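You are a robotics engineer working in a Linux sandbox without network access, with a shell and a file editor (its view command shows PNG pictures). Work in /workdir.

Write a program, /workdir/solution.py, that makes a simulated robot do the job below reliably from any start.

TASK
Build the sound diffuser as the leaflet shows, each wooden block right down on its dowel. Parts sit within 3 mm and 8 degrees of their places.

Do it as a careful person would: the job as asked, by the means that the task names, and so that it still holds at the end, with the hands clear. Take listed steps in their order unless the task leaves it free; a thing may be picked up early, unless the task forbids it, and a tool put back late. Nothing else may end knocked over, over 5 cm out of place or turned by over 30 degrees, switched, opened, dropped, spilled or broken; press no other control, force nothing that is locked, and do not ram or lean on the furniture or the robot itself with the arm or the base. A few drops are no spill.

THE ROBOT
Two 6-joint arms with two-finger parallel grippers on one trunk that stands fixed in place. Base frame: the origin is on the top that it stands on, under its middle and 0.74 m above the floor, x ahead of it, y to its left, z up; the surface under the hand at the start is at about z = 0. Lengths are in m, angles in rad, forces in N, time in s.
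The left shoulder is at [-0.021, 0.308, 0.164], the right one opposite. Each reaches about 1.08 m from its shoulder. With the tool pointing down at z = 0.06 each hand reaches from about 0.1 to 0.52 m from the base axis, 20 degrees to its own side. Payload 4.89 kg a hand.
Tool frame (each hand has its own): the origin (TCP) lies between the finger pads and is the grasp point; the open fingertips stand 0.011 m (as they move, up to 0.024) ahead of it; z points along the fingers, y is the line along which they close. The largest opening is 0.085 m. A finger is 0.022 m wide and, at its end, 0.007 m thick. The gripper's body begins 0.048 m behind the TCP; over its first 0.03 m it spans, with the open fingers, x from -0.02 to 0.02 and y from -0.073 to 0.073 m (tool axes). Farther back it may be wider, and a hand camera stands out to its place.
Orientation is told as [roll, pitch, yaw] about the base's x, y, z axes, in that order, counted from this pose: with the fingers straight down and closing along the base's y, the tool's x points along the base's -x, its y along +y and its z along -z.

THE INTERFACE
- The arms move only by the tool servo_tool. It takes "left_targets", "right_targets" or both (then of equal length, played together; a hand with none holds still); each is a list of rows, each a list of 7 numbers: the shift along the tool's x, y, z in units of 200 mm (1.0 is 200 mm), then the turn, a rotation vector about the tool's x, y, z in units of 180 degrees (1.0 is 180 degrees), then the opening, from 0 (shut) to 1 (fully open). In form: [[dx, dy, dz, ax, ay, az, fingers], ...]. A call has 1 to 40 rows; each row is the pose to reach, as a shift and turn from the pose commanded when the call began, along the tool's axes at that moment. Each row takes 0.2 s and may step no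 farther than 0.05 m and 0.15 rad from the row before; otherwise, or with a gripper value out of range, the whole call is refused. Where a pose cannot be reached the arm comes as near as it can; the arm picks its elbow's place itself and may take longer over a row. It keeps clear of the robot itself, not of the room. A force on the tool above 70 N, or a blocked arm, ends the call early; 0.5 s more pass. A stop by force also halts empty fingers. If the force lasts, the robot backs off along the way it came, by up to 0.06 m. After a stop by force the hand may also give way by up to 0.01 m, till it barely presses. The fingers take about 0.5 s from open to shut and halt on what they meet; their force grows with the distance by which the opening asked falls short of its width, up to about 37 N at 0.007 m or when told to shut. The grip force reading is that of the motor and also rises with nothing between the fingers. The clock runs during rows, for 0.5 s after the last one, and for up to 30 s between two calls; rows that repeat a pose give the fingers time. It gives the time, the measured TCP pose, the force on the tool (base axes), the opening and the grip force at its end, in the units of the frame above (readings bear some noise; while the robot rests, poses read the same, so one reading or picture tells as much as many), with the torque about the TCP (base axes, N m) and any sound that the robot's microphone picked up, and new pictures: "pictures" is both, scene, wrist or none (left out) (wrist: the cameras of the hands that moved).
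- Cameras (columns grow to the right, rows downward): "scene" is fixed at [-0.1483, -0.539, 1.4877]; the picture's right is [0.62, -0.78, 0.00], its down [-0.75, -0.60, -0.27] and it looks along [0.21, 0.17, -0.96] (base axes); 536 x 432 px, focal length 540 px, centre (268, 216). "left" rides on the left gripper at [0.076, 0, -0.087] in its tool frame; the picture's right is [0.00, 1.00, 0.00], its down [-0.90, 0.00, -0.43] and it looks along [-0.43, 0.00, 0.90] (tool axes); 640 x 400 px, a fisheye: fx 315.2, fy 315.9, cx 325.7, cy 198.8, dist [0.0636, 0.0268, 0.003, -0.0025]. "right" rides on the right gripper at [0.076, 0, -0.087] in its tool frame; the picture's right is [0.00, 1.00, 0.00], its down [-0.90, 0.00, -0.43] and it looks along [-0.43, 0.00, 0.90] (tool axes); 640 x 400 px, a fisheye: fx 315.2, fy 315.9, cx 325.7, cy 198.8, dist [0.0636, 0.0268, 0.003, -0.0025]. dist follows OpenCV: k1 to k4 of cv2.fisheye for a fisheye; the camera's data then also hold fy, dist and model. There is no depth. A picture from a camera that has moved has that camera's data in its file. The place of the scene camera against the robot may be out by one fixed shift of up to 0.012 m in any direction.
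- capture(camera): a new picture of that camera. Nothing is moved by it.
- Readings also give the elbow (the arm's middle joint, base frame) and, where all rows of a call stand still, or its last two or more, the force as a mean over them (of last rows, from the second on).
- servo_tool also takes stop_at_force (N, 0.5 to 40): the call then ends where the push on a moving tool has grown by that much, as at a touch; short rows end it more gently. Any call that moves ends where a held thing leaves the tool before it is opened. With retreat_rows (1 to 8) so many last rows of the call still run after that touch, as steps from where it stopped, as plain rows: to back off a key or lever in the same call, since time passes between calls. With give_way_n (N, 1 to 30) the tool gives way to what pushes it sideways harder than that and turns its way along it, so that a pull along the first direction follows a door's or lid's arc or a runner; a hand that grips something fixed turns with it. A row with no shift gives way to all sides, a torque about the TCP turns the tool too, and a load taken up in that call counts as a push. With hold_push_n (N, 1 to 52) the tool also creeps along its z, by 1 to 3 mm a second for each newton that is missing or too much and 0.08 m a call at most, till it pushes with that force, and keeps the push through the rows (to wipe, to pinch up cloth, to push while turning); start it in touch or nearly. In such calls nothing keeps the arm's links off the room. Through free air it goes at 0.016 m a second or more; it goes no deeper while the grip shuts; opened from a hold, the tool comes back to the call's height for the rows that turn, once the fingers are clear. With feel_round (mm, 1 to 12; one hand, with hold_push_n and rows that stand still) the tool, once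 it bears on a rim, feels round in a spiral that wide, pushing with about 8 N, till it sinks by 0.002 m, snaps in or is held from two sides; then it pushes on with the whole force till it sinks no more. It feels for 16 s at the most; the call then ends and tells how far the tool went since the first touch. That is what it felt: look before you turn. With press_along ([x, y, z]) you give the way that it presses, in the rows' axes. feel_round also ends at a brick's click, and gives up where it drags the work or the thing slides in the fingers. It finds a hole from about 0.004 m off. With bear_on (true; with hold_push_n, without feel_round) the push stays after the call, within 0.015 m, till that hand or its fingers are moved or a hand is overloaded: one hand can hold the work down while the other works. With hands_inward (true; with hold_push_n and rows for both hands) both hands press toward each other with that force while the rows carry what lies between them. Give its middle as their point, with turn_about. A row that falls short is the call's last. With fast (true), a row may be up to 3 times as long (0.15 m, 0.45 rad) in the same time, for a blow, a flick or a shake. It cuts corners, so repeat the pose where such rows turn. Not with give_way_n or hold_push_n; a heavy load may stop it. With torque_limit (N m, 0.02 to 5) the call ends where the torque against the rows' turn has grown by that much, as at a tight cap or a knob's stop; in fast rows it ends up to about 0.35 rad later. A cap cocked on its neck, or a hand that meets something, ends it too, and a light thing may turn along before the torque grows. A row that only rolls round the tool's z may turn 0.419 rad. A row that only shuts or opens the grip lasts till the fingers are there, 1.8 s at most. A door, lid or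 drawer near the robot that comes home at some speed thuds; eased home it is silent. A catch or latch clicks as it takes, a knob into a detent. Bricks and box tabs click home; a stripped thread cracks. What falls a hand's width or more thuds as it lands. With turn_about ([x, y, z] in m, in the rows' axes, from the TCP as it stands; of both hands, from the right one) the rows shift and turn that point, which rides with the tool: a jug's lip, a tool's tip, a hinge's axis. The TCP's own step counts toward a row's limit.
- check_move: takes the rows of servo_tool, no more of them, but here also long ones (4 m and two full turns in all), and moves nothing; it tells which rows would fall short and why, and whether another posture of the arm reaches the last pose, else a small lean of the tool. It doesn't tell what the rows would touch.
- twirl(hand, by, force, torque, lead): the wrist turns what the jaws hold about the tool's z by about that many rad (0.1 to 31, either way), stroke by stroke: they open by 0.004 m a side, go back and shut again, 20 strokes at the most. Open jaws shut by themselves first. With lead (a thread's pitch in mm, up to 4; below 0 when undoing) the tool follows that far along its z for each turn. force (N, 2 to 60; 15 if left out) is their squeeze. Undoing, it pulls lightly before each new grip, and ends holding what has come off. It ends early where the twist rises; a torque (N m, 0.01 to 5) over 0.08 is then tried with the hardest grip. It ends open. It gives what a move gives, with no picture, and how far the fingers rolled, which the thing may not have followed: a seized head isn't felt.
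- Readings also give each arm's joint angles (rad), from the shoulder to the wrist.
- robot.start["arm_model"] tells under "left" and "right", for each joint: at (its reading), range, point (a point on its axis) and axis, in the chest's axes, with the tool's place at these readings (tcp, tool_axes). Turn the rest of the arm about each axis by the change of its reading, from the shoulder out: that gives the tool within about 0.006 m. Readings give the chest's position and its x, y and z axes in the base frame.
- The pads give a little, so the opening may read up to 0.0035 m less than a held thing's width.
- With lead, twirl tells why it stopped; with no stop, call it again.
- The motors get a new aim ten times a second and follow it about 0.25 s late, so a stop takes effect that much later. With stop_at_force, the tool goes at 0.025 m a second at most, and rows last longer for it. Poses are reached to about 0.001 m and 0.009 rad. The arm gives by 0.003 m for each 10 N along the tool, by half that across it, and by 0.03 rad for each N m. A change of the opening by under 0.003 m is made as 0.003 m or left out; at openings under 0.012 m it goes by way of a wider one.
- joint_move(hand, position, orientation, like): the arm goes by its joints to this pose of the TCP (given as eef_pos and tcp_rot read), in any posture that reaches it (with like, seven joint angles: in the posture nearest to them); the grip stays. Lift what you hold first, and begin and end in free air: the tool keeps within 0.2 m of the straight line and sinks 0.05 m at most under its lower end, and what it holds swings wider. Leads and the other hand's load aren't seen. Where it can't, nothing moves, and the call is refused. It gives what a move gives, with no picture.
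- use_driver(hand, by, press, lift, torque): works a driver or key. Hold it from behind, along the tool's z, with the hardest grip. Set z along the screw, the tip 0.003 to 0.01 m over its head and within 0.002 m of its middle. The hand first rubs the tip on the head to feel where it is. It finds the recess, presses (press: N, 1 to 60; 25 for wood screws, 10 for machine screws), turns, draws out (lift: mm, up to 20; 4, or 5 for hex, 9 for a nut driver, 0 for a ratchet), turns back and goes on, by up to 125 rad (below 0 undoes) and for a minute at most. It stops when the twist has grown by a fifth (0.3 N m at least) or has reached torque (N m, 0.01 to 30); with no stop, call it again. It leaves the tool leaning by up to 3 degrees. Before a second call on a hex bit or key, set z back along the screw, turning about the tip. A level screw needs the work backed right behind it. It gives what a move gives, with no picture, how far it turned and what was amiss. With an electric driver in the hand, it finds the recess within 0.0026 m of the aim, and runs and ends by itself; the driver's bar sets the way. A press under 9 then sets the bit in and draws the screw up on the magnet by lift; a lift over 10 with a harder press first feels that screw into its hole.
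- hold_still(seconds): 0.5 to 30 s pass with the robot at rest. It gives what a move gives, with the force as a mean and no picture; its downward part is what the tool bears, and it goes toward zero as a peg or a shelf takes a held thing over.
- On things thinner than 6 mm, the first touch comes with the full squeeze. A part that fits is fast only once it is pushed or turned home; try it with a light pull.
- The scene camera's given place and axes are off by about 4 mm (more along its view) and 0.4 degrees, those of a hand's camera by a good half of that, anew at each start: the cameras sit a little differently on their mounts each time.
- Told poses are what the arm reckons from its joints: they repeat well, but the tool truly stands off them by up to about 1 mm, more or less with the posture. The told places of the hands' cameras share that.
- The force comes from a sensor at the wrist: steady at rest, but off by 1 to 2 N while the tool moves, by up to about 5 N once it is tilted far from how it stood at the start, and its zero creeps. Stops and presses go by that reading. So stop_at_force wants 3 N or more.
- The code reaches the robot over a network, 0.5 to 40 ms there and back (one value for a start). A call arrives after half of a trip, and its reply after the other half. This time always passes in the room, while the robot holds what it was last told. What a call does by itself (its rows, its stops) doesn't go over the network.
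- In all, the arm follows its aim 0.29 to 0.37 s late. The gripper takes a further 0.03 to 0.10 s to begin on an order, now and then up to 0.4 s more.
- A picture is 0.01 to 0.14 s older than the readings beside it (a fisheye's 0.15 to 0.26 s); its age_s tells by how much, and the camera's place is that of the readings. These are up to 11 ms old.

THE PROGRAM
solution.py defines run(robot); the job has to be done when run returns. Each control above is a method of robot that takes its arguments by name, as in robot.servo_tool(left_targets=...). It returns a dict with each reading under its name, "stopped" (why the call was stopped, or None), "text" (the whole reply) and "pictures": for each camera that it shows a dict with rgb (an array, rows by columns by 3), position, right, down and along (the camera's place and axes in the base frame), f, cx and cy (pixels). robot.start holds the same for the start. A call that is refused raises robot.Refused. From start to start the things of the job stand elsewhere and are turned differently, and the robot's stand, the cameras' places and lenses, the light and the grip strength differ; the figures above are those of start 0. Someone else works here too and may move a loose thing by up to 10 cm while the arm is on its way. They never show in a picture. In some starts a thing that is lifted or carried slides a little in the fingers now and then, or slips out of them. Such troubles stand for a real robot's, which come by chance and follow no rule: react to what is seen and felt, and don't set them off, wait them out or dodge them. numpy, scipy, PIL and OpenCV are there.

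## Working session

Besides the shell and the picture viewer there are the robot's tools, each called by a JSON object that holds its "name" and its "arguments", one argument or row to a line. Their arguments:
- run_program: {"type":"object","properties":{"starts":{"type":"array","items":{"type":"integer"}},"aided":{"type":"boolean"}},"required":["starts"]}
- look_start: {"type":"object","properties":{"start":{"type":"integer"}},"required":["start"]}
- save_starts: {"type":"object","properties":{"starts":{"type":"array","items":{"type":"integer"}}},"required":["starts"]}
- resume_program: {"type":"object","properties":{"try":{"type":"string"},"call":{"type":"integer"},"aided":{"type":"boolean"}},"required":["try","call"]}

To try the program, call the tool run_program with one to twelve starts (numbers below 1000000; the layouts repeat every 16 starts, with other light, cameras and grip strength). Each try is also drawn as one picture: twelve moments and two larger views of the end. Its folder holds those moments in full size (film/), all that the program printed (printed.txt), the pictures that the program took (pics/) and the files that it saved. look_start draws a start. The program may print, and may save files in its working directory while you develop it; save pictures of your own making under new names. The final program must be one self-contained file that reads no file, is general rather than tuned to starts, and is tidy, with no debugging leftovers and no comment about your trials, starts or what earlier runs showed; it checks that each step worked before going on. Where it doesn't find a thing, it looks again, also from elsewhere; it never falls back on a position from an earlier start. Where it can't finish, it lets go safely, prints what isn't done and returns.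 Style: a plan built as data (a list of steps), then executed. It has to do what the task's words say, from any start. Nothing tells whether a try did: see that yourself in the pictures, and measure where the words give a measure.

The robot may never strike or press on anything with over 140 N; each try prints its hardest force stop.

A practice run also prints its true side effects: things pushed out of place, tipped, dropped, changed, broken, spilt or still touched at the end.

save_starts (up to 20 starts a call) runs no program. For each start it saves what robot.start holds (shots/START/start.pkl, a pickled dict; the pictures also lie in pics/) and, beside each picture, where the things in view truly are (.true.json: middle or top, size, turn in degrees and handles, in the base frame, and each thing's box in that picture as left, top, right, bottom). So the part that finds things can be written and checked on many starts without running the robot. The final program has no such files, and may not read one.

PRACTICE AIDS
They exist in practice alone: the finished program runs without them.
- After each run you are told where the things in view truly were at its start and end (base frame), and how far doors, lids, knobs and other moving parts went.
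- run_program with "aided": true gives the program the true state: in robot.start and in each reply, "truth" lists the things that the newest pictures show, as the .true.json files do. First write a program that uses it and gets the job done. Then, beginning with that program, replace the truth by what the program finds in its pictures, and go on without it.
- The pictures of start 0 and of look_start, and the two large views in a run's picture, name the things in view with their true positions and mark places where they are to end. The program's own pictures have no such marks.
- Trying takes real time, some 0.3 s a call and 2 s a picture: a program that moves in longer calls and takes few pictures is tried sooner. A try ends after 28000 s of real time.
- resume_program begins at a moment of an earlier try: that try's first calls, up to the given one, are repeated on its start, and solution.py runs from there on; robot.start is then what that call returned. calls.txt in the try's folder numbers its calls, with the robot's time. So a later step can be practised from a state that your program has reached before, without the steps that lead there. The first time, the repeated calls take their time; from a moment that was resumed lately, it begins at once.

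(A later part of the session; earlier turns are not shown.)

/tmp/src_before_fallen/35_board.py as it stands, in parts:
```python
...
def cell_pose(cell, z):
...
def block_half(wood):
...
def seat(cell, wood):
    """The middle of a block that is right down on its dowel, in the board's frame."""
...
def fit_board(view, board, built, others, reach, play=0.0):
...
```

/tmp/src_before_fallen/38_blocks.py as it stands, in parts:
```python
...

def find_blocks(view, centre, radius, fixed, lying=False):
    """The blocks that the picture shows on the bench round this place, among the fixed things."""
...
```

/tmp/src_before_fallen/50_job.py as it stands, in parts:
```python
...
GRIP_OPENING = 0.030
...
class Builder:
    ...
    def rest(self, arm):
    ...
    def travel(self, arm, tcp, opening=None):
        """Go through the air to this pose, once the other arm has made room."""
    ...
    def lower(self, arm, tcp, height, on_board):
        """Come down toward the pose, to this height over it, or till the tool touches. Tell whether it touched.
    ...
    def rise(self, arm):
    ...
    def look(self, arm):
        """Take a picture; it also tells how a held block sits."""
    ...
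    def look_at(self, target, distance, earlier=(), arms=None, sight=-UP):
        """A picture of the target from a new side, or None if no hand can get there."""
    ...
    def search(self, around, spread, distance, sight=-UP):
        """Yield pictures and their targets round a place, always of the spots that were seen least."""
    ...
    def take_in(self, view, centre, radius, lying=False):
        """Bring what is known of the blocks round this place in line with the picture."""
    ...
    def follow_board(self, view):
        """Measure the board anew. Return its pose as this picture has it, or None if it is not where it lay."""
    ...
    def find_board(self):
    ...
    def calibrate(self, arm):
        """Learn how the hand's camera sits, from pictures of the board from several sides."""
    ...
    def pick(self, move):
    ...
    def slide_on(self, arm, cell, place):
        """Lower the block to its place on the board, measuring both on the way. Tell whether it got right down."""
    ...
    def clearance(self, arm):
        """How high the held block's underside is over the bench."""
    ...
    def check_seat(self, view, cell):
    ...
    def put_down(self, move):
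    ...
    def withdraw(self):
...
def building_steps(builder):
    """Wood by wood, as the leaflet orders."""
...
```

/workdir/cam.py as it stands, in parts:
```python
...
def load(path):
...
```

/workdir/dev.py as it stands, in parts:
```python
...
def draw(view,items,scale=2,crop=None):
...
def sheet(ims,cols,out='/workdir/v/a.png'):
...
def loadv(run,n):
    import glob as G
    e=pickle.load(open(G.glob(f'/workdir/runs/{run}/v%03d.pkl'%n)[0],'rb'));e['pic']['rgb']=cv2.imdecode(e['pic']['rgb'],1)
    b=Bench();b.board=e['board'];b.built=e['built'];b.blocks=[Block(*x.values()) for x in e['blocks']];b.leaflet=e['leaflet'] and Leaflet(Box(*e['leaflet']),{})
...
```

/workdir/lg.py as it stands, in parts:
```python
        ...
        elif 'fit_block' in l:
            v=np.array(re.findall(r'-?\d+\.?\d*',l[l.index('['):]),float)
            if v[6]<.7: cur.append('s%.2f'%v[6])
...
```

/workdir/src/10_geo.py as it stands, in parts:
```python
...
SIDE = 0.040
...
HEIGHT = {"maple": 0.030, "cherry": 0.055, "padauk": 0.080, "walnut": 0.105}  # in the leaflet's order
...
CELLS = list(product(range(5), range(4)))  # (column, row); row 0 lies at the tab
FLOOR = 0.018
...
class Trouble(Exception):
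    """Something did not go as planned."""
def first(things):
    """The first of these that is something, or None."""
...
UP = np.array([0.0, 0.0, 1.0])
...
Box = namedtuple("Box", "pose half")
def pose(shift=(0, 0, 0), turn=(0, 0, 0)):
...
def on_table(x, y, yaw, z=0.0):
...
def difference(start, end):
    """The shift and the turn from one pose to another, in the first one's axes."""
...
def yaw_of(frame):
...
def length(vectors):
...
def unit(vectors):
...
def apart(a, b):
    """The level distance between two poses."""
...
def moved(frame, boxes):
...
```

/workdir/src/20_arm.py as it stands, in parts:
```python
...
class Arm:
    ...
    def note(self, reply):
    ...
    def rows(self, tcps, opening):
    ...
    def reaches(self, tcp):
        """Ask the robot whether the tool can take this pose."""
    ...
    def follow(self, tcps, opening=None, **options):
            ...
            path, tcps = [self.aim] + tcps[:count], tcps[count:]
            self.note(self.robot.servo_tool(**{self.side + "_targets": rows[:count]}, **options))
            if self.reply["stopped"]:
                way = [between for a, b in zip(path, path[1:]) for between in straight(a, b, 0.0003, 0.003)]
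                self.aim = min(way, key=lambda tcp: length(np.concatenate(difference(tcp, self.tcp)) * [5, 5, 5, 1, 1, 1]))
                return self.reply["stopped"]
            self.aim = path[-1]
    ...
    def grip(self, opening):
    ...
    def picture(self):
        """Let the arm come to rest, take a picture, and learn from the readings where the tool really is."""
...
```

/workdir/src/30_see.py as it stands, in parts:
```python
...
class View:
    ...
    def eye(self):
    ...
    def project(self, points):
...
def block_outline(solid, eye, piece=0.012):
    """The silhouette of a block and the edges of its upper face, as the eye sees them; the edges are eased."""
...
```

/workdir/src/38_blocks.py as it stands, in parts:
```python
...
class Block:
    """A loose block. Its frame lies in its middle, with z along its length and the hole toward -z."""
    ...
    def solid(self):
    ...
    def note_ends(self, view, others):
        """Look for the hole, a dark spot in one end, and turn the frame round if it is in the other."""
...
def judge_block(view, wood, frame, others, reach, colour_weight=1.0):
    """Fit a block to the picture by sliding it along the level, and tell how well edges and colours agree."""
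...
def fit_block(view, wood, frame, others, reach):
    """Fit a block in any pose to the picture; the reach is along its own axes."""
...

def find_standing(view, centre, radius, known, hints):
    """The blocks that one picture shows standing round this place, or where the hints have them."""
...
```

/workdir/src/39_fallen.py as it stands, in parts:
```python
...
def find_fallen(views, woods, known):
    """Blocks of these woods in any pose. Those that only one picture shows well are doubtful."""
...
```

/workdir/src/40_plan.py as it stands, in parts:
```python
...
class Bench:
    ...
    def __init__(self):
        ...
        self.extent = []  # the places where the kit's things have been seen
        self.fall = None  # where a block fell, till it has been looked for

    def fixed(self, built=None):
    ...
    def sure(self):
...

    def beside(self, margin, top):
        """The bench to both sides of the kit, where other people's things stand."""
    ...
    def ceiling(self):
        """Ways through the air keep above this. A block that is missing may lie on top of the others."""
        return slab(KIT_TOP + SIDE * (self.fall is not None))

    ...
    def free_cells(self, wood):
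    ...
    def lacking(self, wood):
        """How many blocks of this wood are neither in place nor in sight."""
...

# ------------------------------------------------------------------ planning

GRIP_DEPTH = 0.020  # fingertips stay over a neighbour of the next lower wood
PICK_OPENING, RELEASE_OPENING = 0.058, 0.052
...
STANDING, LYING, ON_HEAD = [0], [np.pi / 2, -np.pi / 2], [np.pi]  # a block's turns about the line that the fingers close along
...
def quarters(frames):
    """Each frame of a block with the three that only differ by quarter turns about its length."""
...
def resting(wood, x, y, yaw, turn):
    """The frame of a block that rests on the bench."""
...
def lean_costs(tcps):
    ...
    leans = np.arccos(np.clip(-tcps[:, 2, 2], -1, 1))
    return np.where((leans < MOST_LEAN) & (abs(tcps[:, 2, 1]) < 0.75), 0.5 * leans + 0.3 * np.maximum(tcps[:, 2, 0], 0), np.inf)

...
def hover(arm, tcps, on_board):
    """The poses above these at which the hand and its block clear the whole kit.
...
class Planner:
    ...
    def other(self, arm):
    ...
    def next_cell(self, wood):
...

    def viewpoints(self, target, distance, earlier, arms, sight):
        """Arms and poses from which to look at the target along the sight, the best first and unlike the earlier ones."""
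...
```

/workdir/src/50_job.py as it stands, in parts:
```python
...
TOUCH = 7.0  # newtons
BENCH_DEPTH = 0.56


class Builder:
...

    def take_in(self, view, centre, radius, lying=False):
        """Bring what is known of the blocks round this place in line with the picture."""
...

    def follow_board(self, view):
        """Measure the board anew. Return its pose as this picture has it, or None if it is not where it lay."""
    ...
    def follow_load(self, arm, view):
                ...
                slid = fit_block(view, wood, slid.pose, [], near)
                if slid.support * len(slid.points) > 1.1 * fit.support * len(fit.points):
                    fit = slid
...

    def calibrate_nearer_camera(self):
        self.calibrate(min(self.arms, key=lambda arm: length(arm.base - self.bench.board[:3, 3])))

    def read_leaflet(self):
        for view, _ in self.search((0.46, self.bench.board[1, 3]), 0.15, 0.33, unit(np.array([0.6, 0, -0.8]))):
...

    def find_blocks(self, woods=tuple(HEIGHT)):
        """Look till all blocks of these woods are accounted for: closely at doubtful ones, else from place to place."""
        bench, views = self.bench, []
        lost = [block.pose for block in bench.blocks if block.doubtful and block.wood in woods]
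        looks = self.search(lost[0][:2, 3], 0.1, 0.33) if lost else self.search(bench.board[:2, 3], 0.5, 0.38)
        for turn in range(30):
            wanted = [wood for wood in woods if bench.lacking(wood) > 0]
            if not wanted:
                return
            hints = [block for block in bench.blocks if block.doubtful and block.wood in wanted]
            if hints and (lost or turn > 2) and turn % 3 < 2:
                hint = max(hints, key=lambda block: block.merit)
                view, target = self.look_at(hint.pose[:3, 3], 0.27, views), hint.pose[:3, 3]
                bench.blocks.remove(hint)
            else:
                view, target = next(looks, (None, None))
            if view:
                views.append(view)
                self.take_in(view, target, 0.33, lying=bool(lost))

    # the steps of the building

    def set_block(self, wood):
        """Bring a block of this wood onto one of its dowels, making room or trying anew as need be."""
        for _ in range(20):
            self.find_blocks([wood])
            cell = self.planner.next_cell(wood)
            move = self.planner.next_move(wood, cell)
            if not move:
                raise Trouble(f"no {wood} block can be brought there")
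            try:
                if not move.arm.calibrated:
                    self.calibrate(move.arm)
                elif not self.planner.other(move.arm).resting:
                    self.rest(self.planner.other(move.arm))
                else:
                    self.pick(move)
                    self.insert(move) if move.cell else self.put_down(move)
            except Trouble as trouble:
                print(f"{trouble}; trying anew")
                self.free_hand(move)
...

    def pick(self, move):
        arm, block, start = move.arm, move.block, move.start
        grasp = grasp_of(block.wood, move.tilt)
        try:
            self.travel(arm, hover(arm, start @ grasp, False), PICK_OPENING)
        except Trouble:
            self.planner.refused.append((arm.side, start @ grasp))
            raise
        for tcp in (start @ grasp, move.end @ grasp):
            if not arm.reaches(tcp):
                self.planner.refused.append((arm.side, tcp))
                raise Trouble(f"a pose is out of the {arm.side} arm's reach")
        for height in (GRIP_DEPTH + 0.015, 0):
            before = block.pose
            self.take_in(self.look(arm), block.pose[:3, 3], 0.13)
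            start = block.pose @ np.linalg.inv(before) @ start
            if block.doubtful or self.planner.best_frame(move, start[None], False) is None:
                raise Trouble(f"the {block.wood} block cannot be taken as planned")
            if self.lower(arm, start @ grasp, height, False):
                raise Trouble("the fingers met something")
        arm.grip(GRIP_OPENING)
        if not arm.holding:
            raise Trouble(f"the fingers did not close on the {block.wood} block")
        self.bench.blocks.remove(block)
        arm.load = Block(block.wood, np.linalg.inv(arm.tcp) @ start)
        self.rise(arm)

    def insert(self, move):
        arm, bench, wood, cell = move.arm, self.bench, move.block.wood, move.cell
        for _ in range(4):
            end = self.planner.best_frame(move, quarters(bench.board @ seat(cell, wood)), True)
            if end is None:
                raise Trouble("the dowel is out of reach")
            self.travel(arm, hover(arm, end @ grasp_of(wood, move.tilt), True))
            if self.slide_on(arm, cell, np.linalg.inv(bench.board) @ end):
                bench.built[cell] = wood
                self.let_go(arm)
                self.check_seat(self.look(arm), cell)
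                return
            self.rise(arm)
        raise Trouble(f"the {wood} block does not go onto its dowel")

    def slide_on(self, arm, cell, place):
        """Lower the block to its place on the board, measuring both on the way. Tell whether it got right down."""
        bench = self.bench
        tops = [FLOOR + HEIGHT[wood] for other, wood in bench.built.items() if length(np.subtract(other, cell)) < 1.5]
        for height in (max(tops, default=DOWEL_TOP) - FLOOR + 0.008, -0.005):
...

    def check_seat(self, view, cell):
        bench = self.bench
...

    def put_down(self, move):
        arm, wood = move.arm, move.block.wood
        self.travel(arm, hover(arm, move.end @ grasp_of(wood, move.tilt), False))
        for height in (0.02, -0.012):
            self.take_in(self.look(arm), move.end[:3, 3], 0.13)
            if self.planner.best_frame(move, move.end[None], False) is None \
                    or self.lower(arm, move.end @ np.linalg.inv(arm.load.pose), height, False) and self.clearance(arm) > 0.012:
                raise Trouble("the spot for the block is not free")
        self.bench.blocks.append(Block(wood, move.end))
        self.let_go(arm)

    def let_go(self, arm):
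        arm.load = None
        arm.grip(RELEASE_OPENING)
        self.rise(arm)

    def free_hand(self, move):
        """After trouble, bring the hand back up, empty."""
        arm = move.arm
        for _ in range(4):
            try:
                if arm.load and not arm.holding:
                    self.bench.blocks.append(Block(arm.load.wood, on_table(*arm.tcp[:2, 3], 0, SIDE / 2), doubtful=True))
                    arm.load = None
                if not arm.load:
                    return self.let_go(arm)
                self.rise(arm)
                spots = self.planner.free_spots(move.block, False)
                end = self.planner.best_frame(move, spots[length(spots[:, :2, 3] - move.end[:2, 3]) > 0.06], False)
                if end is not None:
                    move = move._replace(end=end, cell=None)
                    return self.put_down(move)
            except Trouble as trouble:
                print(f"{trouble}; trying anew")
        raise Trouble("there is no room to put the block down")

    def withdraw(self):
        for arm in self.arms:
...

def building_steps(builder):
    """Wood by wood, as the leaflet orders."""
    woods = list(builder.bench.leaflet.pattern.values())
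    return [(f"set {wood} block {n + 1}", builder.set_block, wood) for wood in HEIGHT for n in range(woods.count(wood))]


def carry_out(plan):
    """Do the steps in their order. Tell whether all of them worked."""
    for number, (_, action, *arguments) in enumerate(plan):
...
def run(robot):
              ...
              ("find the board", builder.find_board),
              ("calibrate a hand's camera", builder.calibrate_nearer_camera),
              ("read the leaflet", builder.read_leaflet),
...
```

```bash
cd /workdir; sed -i 's/0.5 \* leans + 0.3 \* np.maximum/0.3 * leans + 0.3 * leans ** 2 + 0.3 * np.maximum/' src/40_plan.py
cat > t36.py <<'E'
exec(open('dev.py').read())
out=[]
for d in sorted(glob.glob('runs/01[34]_start*')):
    run=d.split('/')[1]
    for f in sorted(glob.glob(d+'/v*.pkl')):
        e=pickle.load(open(f,'rb'))
        if e['load']: out.append((run,int(f[-7:-4])))
pickle.dump(out,open('held.pkl','wb'));print(len(out))
import re
for d in sorted(glob.glob('runs/01[34]_start*')):
    L=open(d+'/log.txt').read().split('\n');tilt=None
    for i,l in enumerate(L):
        if 'PICK' in l: tilt=l.split()[3][0]+l.split('tilt')[1].split()[0]
        if 'view' in l:
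            j=i-1;fs=[]
            while 'fit_block' in L[j] or 'SLID' in L[j]: fs.append(L[j]);j-=1
            if len(fs)>1: print(d[5:],l.split()[2],tilt,fs[-1].split(']')[1],[x.split('SLID')[1] for x in fs if 'SLID' in x])
E
python3 t36.py | cut -c1-120 | awk '{printf "%s; ", $0} NR%2==0{print ""}' | sed 's/  */ /g'
```

```text
315; 013_start17 90 c-0.8 0.74 17 []; 
013_start18 72 c0.0 0.80 28 []; 013_start21 38 m-0.2 0.83 24 []; 
013_start21 43 m-0.2 0.83 24 []; 014_start6 15 m0.0 0.79 23 []; 
014_start6 31 m-0.4 0.32 9 [' [0.1 -0.0 -3.9 mm 1 -1 -3 mrad]']; 014_start7 26 m0.0 0.79 23 []; 
014_start9 61 c0.0 0.80 28 []; 014_start9 71 c-1.0 0.82 18 []; 
```

```bash
cd /workdir; cat > t37.py <<'E'
exec(open('dev.py').read())
import re
ims=[]
for d in sorted(glob.glob('runs/01[34]_start*')):
    L=open(d+'/log.txt').read().split('\n')
    for i,l in enumerate(L):
        if 'view' in l and 'fit_block' in L[i-1]+L[i-2]:
            n=int(l.split()[2]);e=pickle.load(open(d+'/v%03d.pkl'%n,'rb'))
            if not e['load']: continue
            j=i-1;fs=[]
            while 'fit_block' in L[j] or 'SLID' in L[j]: fs.append(L[j]);j-=1
            x=np.array(re.findall(r'-?\d+\.?\d*',fs[-1][fs[-1].index('['):]),float)
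            if len(fs)>1 or np.linalg.norm(x[:3])>2 or abs(x[3:6]).max()>25:
                v,b=loadv(d[5:],n);T=v.tcp@v.load.pose;u=v.project(T[:3,3]).astype(int)
                print(d[5:],n,v.load.wood,x,'tilt of block %.3f'%np.arccos(min(abs(T[2,2]),1)))
                ims.append(draw(v,[(block_outline(Box(T,block_half(v.load.wood)),v.eye,.007)[:,::2],'cyan')],1,(u[0]-130,u[1]-120,u[0]+130,u[1]+120)))
sheet(ims[:18],6)
E
python3 t37.py | sed 's/  */ /g'
```

```text
013_start17 90 cherry [-0. 0.7 -0.4 -1. -2. 3. 0.74 17. ] tilt of block 0.077
013_start18 72 cherry [ 0.6 0.3 -0.6 -2. 4. 2. 0.8 28. ] tilt of block 0.003
013_start21 32 maple [ 0.2 0.8 -2.2 -1. -19. 2. 0.86 25. ] tilt of block 0.017
013_start21 38 maple [-0.1 0.3 0.2 0. 6. -1. 0.83 24. ] tilt of block 0.008
013_start21 43 maple [ 0.1 -0.2 0. -0. -0. -3. 0.83 24. ] tilt of block 0.007
013_start27 27 maple [ 0.1 0.7 -2.3 1. 11. 1. 0.93 27. ] tilt of block 0.013
014_start12 41 walnut [ 0.3 -0.1 -2.5 2. -3. -15. 0.96 47. ] tilt of block 0.012
014_start6 15 maple [ 0.7 -0.5 0.5 -0. -11. -4. 0.79 23. ] tilt of block 0.011
014_start6 31 maple [ 0.3 0. -0.7 -0. -1. -0. 0.32 9. ] tilt of block 0.003
014_start7 26 maple [-0.6 0.5 0.4 -0. -2. 6. 0.79 23. ] tilt of block 0.025
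014_start9 61 cherry [ 0.6 -0.7 -0.4 -2. -5. -4. 0.8 28. ] tilt of block 0.010
014_start9 71 cherry [ 0.1 -0. 0.6 -1. -0. 4. 0.82 18. ] tilt of block 0.009
```

View /workdir/v/a.png

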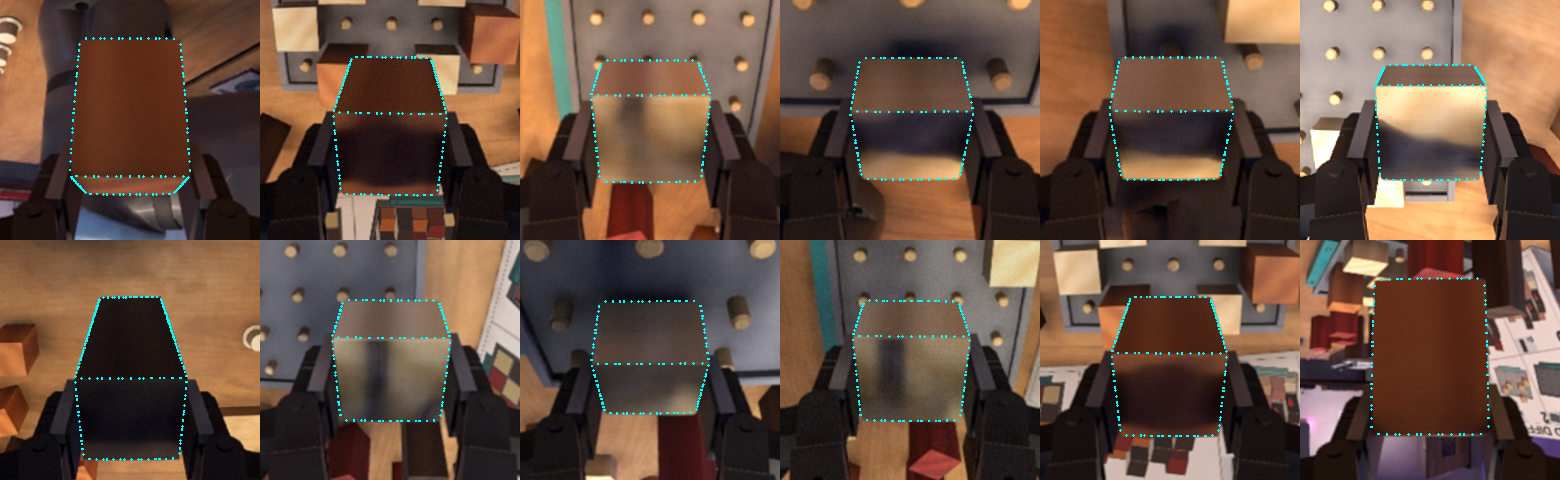

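```bash
cd /workdir; python3 - <<'E'
p='/workdir/src/50_job.py';s=open(p).read()
def cut(a,b,new):
    global s
    i=s.index(a);j=s.index(b,i);s=s[:i]+new+s[j:]
cut('    def take_in(','    def follow_board(','''    def take_in(self, view, centre, radius):
        """Bring what is known of the blocks round this place in line with the picture."""
        bench = self.bench
        near = [block for block in bench.blocks if length(block.pose[:2, 3] - centre[:2]) < radius]
        for block in near:
            seen = judge_block(view, block.wood, block.pose, bench.known(block), 0.005, colour_weight=0.4)
            if not block.doubtful and seen.distance < max(block.distance, 0.3):
                block.doubtful = seen.merit < 0.45
                if not block.doubtful:
                    block.pose, block.distance = seen.pose, seen.distance
            if not block.doubtful and seen.merit > 0.45:
                block.note_ends(view, bench.known(block))
        found = find_standing(view, centre, radius, bench.known(), [block for block in near if block.doubtful])
        bench.extent += [block.pose[:2, 3] for block in found if not block.doubtful and len(bench.extent) <= len(CELLS)]
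        bench.add(found, [view])

''')
s=s.replace('''                if slid.support * len(slid.points) > 1.1 * fit.support * len(fit.points):''','''                if slid.support > 0.65 and slid.support * len(slid.points) > 1.1 * fit.support * len(fit.points):''')
cut('    def calibrate_nearer_camera','    def read_leaflet','''    def calibrate_cameras(self):
        """The nearer hand's camera is needed; the work can go on without the farther one's."""
        nearer, farther = sorted(self.arms, key=lambda arm: length(arm.base - self.bench.board[:3, 3]))
        self.calibrate(nearer)
        try:
            self.calibrate(farther)
        except Trouble as trouble:
            print(trouble)

''')
cut('    def find_blocks(','    def pick(','''    def find_blocks(self, woods=tuple(HEIGHT)):
        """Look till all blocks of these woods are accounted for: from place to place, and closely at doubtful ones."""
        bench, views = self.bench, []
        lost = [block.pose for block in bench.blocks if block.doubtful]
        looks = self.search(lost[-1][:2, 3], 0.1, 0.33) if lost else self.search(bench.board[:2, 3], 0.5, 0.38)
        for turn in range(36):
            if not bench.wanted(woods):
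                return
            hints = [block for block in bench.blocks if block.doubtful and block.wood in woods and block.merit > 0]
            hint = max(hints, key=lambda block: block.merit) if hints and turn % 3 and (lost or turn > 2) else None
            view, target = (self.look_at(hint.pose[:3, 3], 0.27, views), hint.pose[:3, 3]) if hint else next(looks, (None, None))
            if view:
                views.append(view)
                self.take_in(view, target, 0.33)
                if lost or turn > 12:
                    bench.add(find_fallen(views[-5:], bench.wanted(woods), bench.known()), views[-5:])
            if hint in bench.blocks:
                hint.merit -= 0.5

    def find_hole(self, block):
        """Look at a fallen block's ends. If neither shows, it is stood up on a guess, and looked at then."""
        axis, views = block.pose[:3, 2] * np.copysign(1, block.pose[2, 2]), []
        for outward in (axis, -axis, axis, -axis):
            if block.proof < PROOF and not block.doubtful:
                end = block.pose[:3, 3] + outward * HEIGHT[block.wood] / 2
                view = self.look_at(end, 0.27, views, sight=-unit(1.2 * outward + UP))
                if view:
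                    views.append(view)
                    self.take_in(view, end, 0.13)
        block.proof = max(block.proof, PROOF)

    def inspect(self, cells, view=None):
        """Look till these blocks are seen to sit right on their dowels, and return those that were not.

        One that is twice seen askew counts as loose again.
        """
        bench, views, waiting, askew = self.bench, [], list(cells), []
        for _ in range(4):
            if not waiting:
                break
            view = view or self.look_at((bench.board @ cell_pose(np.mean(waiting, axis=0), 0.06))[:3, 3], 0.27, views)
            if view and self.follow_board(view) is None:
                self.find_board()
            elif view:
                for cell in list(waiting):
                    place, wood = bench.board @ seat(cell, bench.built[cell]), bench.built[cell]
                    frame = seen_on_dowel(view, wood, place, [solid for solid in bench.known() if apart(solid.pose, place) > 0.001])
                    if frame is place or frame is not None and cell in askew:
                        waiting.remove(cell)
                        if frame is not place:
                            print(f"a {wood} block sits askew and is set anew")
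                            bench.blocks.append(Block(bench.built.pop(cell), frame, proof=PROOF))
                    elif frame is not None:
                        askew.append(cell)
            views, view = views + [view] * bool(view), None
        return waiting

    # the steps of the building

    def set_block(self, count):
        """Go on till so many blocks are on their dowels, wood by wood, making room or trying anew as need be."""
        bench = self.bench
        for _ in range(30):
            if len(bench.built) >= count:
                return
            if bench.unsettled:
                self.inspect(bench.built if apart(bench.blocks[-1].pose, bench.board) < 0.35 else ())
            wood = first(wood for wood in HEIGHT if bench.free_cells(wood))
            self.find_blocks({wood, *(block.wood for block in bench.blocks if block.doubtful)})
            bench.settle()
            for block in bench.sure():
                if not block.standing:
                    self.find_hole(block)
            if all(not block.doubtful for block in bench.blocks):
                self.make(self.planner.next_move(wood, self.planner.next_cell(wood)))
        raise Trouble("too many attempts")

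    def make(self, move):
        if not move:
            raise Trouble("no block can be brought to the next dowel")
        try:
            if self.planner.other(move.arm).resting:
                self.pick(move)
                self.insert(move) if move.cell else self.put_down(move)
            else:
                self.rest(self.planner.other(move.arm))
        except Trouble as trouble:
            print(f"{trouble}; trying anew")
            self.free_hand(move)

    def look_over(self):
        self.inspect(self.bench.built)
        self.set_block(len(CELLS))

''')
cut('    def pick(','    def slide_on(','''    def pick(self, move):
        arm, block, start, grasp = move.arm, move.block, move.start, move.grasp
        try:
            self.travel(arm, hover(arm, start @ grasp, False), PICK_OPENING)
        except Trouble:
            self.planner.refused.append((arm.side, start @ grasp))
            raise
        for tcp in (start @ grasp, move.end @ grasp):
            if not arm.reaches(tcp):
                self.planner.refused.append((arm.side, tcp))
                raise Trouble(f"a pose is out of the {arm.side} arm's reach")
        for height in (GRIP_DEPTH + 0.015, 0):
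            before = block.pose
            self.take_in(self.look(arm), block.pose[:3, 3], 0.13)
            start = block.pose @ np.linalg.inv(before) @ start
            if any(other.doubtful for other in self.bench.blocks + [block]) or self.planner.best_frame(move, start[None], False) is None:
                raise Trouble(f"the {block.wood} block cannot be taken as planned")
            if self.lower(arm, start @ grasp, height, False):
                self.planner.refused.append((arm.side, start @ grasp))
                block.doubtful = True
                raise Trouble("the fingers met something")
        arm.grip(GRIP_OPENING)
        if not arm.holding:
            block.doubtful = True
            raise Trouble(f"the fingers did not close on the {block.wood} block")
        self.bench.blocks.remove(block)
        arm.load = Block(block.wood, np.linalg.inv(arm.tcp) @ start)
        self.rise(arm)

    def insert(self, move):
        arm, bench, wood, cell = move.arm, self.bench, move.block.wood, move.cell
        for _ in range(3):
            end = self.planner.best_frame(move, quarters(bench.board @ seat(cell, wood)), True)
            if end is None:
                raise Trouble("the dowel is out of reach")
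            self.travel(arm, hover(arm, end @ move.grasp, True))
            if self.slide_on(arm, cell, np.linalg.inv(bench.board) @ end):
                bench.built[cell] = wood
                self.let_go(arm, RELEASE_OPENING)
                if self.inspect([cell], self.look(arm)):
                    bench.lose(bench.built.pop(cell), end)
                return
            self.rise(arm)
            neighbours = bench.neighbours(cell)
            self.inspect(neighbours)
            if neighbours != bench.neighbours(cell):
                break
        raise Trouble(f"the {wood} block does not go onto its dowel")

''')
s=s.replace('''[FLOOR + HEIGHT[wood] for other, wood in bench.built.items() if length(np.subtract(other, cell)) < 1.5]''','''[FLOOR + HEIGHT[bench.built[other]] for other in bench.neighbours(cell)]''')
cut('    def check_seat(','    def withdraw(','''    def put_down(self, move):
        arm, wood = move.arm, move.block.wood
        self.travel(arm, hover(arm, move.end @ move.grasp, False))
        for height in (0.02, -0.012):
            self.take_in(self.look(arm), move.end[:3, 3], 0.13)
            if self.planner.best_frame(move, move.end[None], False) is None \\
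                    or self.lower(arm, move.end @ np.linalg.inv(arm.load.pose), height, False) and self.clearance(arm) > 0.012:
                raise Trouble("the spot for the block is not free")
        self.bench.blocks.append(Block(wood, move.end, proof=PROOF))
        self.let_go(arm, PICK_OPENING)
        self.take_in(self.look(arm), move.end[:3, 3], 0.13)

    def let_go(self, arm, opening):
        arm.load = None
        arm.grip(opening)
        self.rise(arm)

    def free_hand(self, move):
        """After trouble, bring the hand back up, empty."""
        arm = move.arm
        for _ in range(4):
            try:
                if arm.load and not arm.holding:
                    self.bench.lose(arm.load.wood, arm.tcp)
                    arm.load = None
                if not arm.load:
                    return self.let_go(arm, max(arm.opening, arm.width + 0.012 * (arm.opening < SIDE)))
                self.rise(arm)
                move = self.planner.put_away(move) or move
                return self.put_down(move)
            except Trouble as trouble:
                print(f"{trouble}; trying anew")
        raise Trouble("there is no room to put the block down")

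''')
cut('def building_steps','def carry_out','''def building_steps(builder):
    """Wood by wood, as the leaflet orders."""
    woods = sorted(builder.bench.leaflet.pattern.values(), key=list(HEIGHT).index)
    steps = [(f"set {wood} block {woods[:n].count(wood)}", builder.set_block, n) for n, wood in enumerate(woods, 1)]
    return steps + [("look the diffuser over", builder.look_over)]


''')
s=s.replace('''("calibrate a hand's camera", builder.calibrate_nearer_camera)''','''("calibrate the hands' cameras", builder.calibrate_cameras)''')
s=s.replace('BENCH_DEPTH = 0.56\n','BENCH_DEPTH = 0.56\nPROOF = 0.4  # enough to tell which end has the hole\n')
open(p,'w').write(s)

p='/workdir/src/40_plan.py';s=open(p).read()
s=s.replace('''        self.fall = None  # where a block fell, till it has been looked for
''','''        self.unsettled = False  # a block has fallen and not been looked for yet
''').replace("SIDE * (self.fall is not None)","SIDE * self.unsettled")
s=s.replace('''    def beside(self''','''    def known(self, but=None):
        return self.fixed() + [block.solid for block in self.sure() if block is not but]

    def neighbours(self, cell):
        return [other for other in self.built if length(np.subtract(other, cell)) < 1.5]

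    def beside(self''')
s=s.replace('''

# ------------------------------------------------------------------ planning''','''
    def wanted(self, woods):
        return [wood for wood in woods if self.lacking(wood) > 0]

    def add(self, found, views):
        """Take in blocks that these pictures showed, and forget the doubtful ones that they account for."""
        for new in found:
            if self.lacking(new.wood) > 0 or new.standing:
                self.blocks = [new] + [block for block in self.blocks if not block.doubtful or apart(block.pose, new.pose) > SIDE / 2]
                for view in views:
                    if judge_block(view, new.wood, new.pose, self.known(new), 0.001).merit > 0.5:
                        new.note_ends(view, self.known(new))
        self.blocks = [block for block in self.blocks if not block.doubtful or self.lacking(block.wood) > 0]

    def lose(self, wood, place):
        """A block fell from this place; it may have knocked any of those round it."""
        for block in self.blocks:
            block.doubtful |= apart(block.pose, place) < 0.2
        self.blocks.append(Block(wood, resting(wood, *place[:2, 3], 0, 0), doubtful=True))
        self.unsettled = True

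    def settle(self):
        """The search is over: what it did not confirm is forgotten."""
        self.blocks, self.unsettled = self.sure(), False


# ------------------------------------------------------------------ planning''')
s=s.replace('''    def viewpoints(''','''    def put_away(self, move):
        """The move with another end on the bench, for a block that is already in the fingers."""
        for turns in (STANDING, LYING, ON_HEAD):
            spots = self.free_spots(move.block, turns)
            end = self.best_frame(move, spots[length(spots[:, :2, 3] - move.end[:2, 3]) > 0.06], False)
            if end is not None:
                return move._replace(end=end, cell=None)
        return None

    def viewpoints(''')
open(p,'w').write(s)

p='/workdir/src/38_blocks.py';s=open(p).read()
s=s.replace('''def find_standing(''','''def seen_on_dowel(view, wood, place, others):
    """The place itself if the block sits right on it, its pose if it is turned or raised, or None if that does not show."""
    near, far = (fit_block(view, wood, place, others, (0.001, 0.001, rise, 0, 0, turn)) for rise, turn in ((0.003, 0.1), (0.015, 0.8)))
    fit = far if len(far.points) > 1.3 * len(near.points) else near
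    shift, turn = difference(place, fit.pose)
    if fit.support < 0.6 or len(fit.points) < 10:
        return None
    return place if shift[2] < 0.004 and abs(turn[2]) < 0.07 else fit.pose


def find_standing(''')
open(p,'w').write(s)
p='/workdir/src/20_arm.py';s=open(p).read()
s=s.replace('''            self.note(self.robot.servo_tool(**{self.side + "_targets": rows[:count]}, **options))
''','''            try:
                self.note(self.robot.servo_tool(**{self.side + "_targets": rows[:count]}, **options))
            except self.robot.Refused as refusal:
                raise Trouble(f"the {self.side} arm refused a move: {refusal}") from None
''')
open(p,'w').write(s)
E
cat > t38.py <<'E'
exec(open('dev.py').read())
import collections
for run in sys.argv[1:]:
    C=collections.Counter();bad=collections.defaultdict(list);prev=0;unc=[]
    for n in range(len(glob.glob(f'runs/{run}/v*.pkl'))):
        v,b=loadv(run,n);new=list(b.built)[-1] if len(b.built)>prev else None;prev=len(b.built)
        if not b.built or length(v.eye[:2]-b.board[:2,3])>.2 or (not new and n%3): continue
        if v.load: v.blinds+=moved(v.tcp,[v.load.solid])
        f=fit_board(v,b.board,b.built,[x.solid for x in b.blocks],(0.005,0.005,0,0,0,0.03),(0,0,0.001,0.004,0.004,0))
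        if f.support<.55: C['noboard']+=1;continue
        b.board=on_table(*f.pose[:2,3],yaw_of(f.pose))
        for c,w in b.built.items():
            p=b.board@seat(c,w);r=seen_on_dowel(v,w,p,[s for s in b.known() if apart(s.pose,p)>.001])
            k='none' if r is None else 'ok' if r is p else 'askew';C[k]+=1
            if c==new and k!='ok': unc.append((n,w[0],k))
            if k=='askew': s_,t_=difference(p,r);bad[c,w[0]].append('%d:%.0f/%.0f'%(n,s_[2]*1e3,np.degrees(t_[2])))
    print(run,dict(C),'new not ok',unc,dict(bad),flush=True)
E
export OMP_NUM_THREADS=1; python3 t38.py 013_start18 013_start21 014_start6 014_start2 014_start4 > o0 2>&1 & python3 t38.py 013_start28 014_start9 014_start0 014_start12 > o1 2>&1; wait; cat o0 o1 | cut -c1-900
```

```text
013_start18 {'ok': 188, 'none': 116, 'noboard': 1, 'askew': 1} new not ok [] {((0, 0), 'm'): ['117:5/0']}
013_start21 {'ok': 41, 'none': 13, 'askew': 1} new not ok [] {((0, 0), 'm'): ['57:5/-1']}
014_start6 {'ok': 27, 'none': 9, 'askew': 2} new not ok [] {((1, 3), 'm'): ['51:5/-0'], ((0, 0), 'm'): ['51:4/-0']}
014_start2 {'ok': 98, 'none': 20} new not ok [] {}
014_start4 {'ok': 13, 'none': 2} new not ok [] {}
013_start28 {'ok': 219, 'none': 123, 'noboard': 1} new not ok [] {}
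014_start9 {'ok': 234, 'none': 85, 'askew': 5} new not ok [] {((0, 0), 'm'): ['51:4/0', '97:4/-0'], ((3, 1), 'm'): ['97:4/2', '108:5/1'], ((0, 2), 'c'): ['102:4/-0']}
014_start0 {'ok': 107, 'none': 34, 'askew': 1} new not ok [] {((4, 2), 'm'): ['102:5/-1']}
014_start12 {'ok': 32, 'none': 15, 'askew': 2} new not ok [] {((1, 1), 'm'): ['51:4/0'], ((0, 0), 'm'): ['81:3/-5']}
```

```bash
cd /workdir; ls; ls src; wc -l src/*.py; cat build.sh
```

```text
build.sh
cam.py
cand_a.pkl
cand_b.pkl
dev.py
held.pkl
lg.py
m1.py
m2.py
m3.py
m4.py
mont.py
mounts.pkl
o0
o1
pics
runs
shots
sim.py
simall.sh
simf.py
solution.py
src
start0
t1.py
t10.py
t11.py
t12.py
t13.py
t14.py
t15.py
t16.py
t17.py
t18.py
t19.py
t2.py
t20.py
t21.py
t22.py
t23.py
t24.py
t25.py
t26.py
t27.py
t28.py
t29.py
t3.py
t30.py
t31.py
t32.py
t33.py
t34.py
t35.py
t36.py
t37.py
t38.py
t4.py
t5.py
t6.py
t7.py
t8.py
t9.py
v
worlds.pkl
10_geo.py
20_arm.py
30_see.py
35_board.py
38_blocks.py
39_fallen.py
40_plan.py
50_job.py
arm0.py
dbg.py
e1.py
e2.py
e3.py
e4.py
e5.py
e6.py
e7.py
   182 src/10_geo.py
   210 src/20_arm.py
   173 src/30_see.py
   118 src/35_board.py
   139 src/38_blocks.py
   106 src/39_fallen.py
   430 src/40_plan.py
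   433 src/50_job.py
    62 src/arm0.py
    59 src/dbg.py
    30 src/e1.py
    44 src/e2.py
    54 src/e3.py
    28 src/e4.py
    20 src/e5.py
    29 src/e6.py
    35 src/e7.py
  2152 total
#!/bin/bash
cd /workdir; cat src/[0-9]*.py "$@" > solution.py; python3 -c "compile(open('solution.py').read(),'s','exec')"
```

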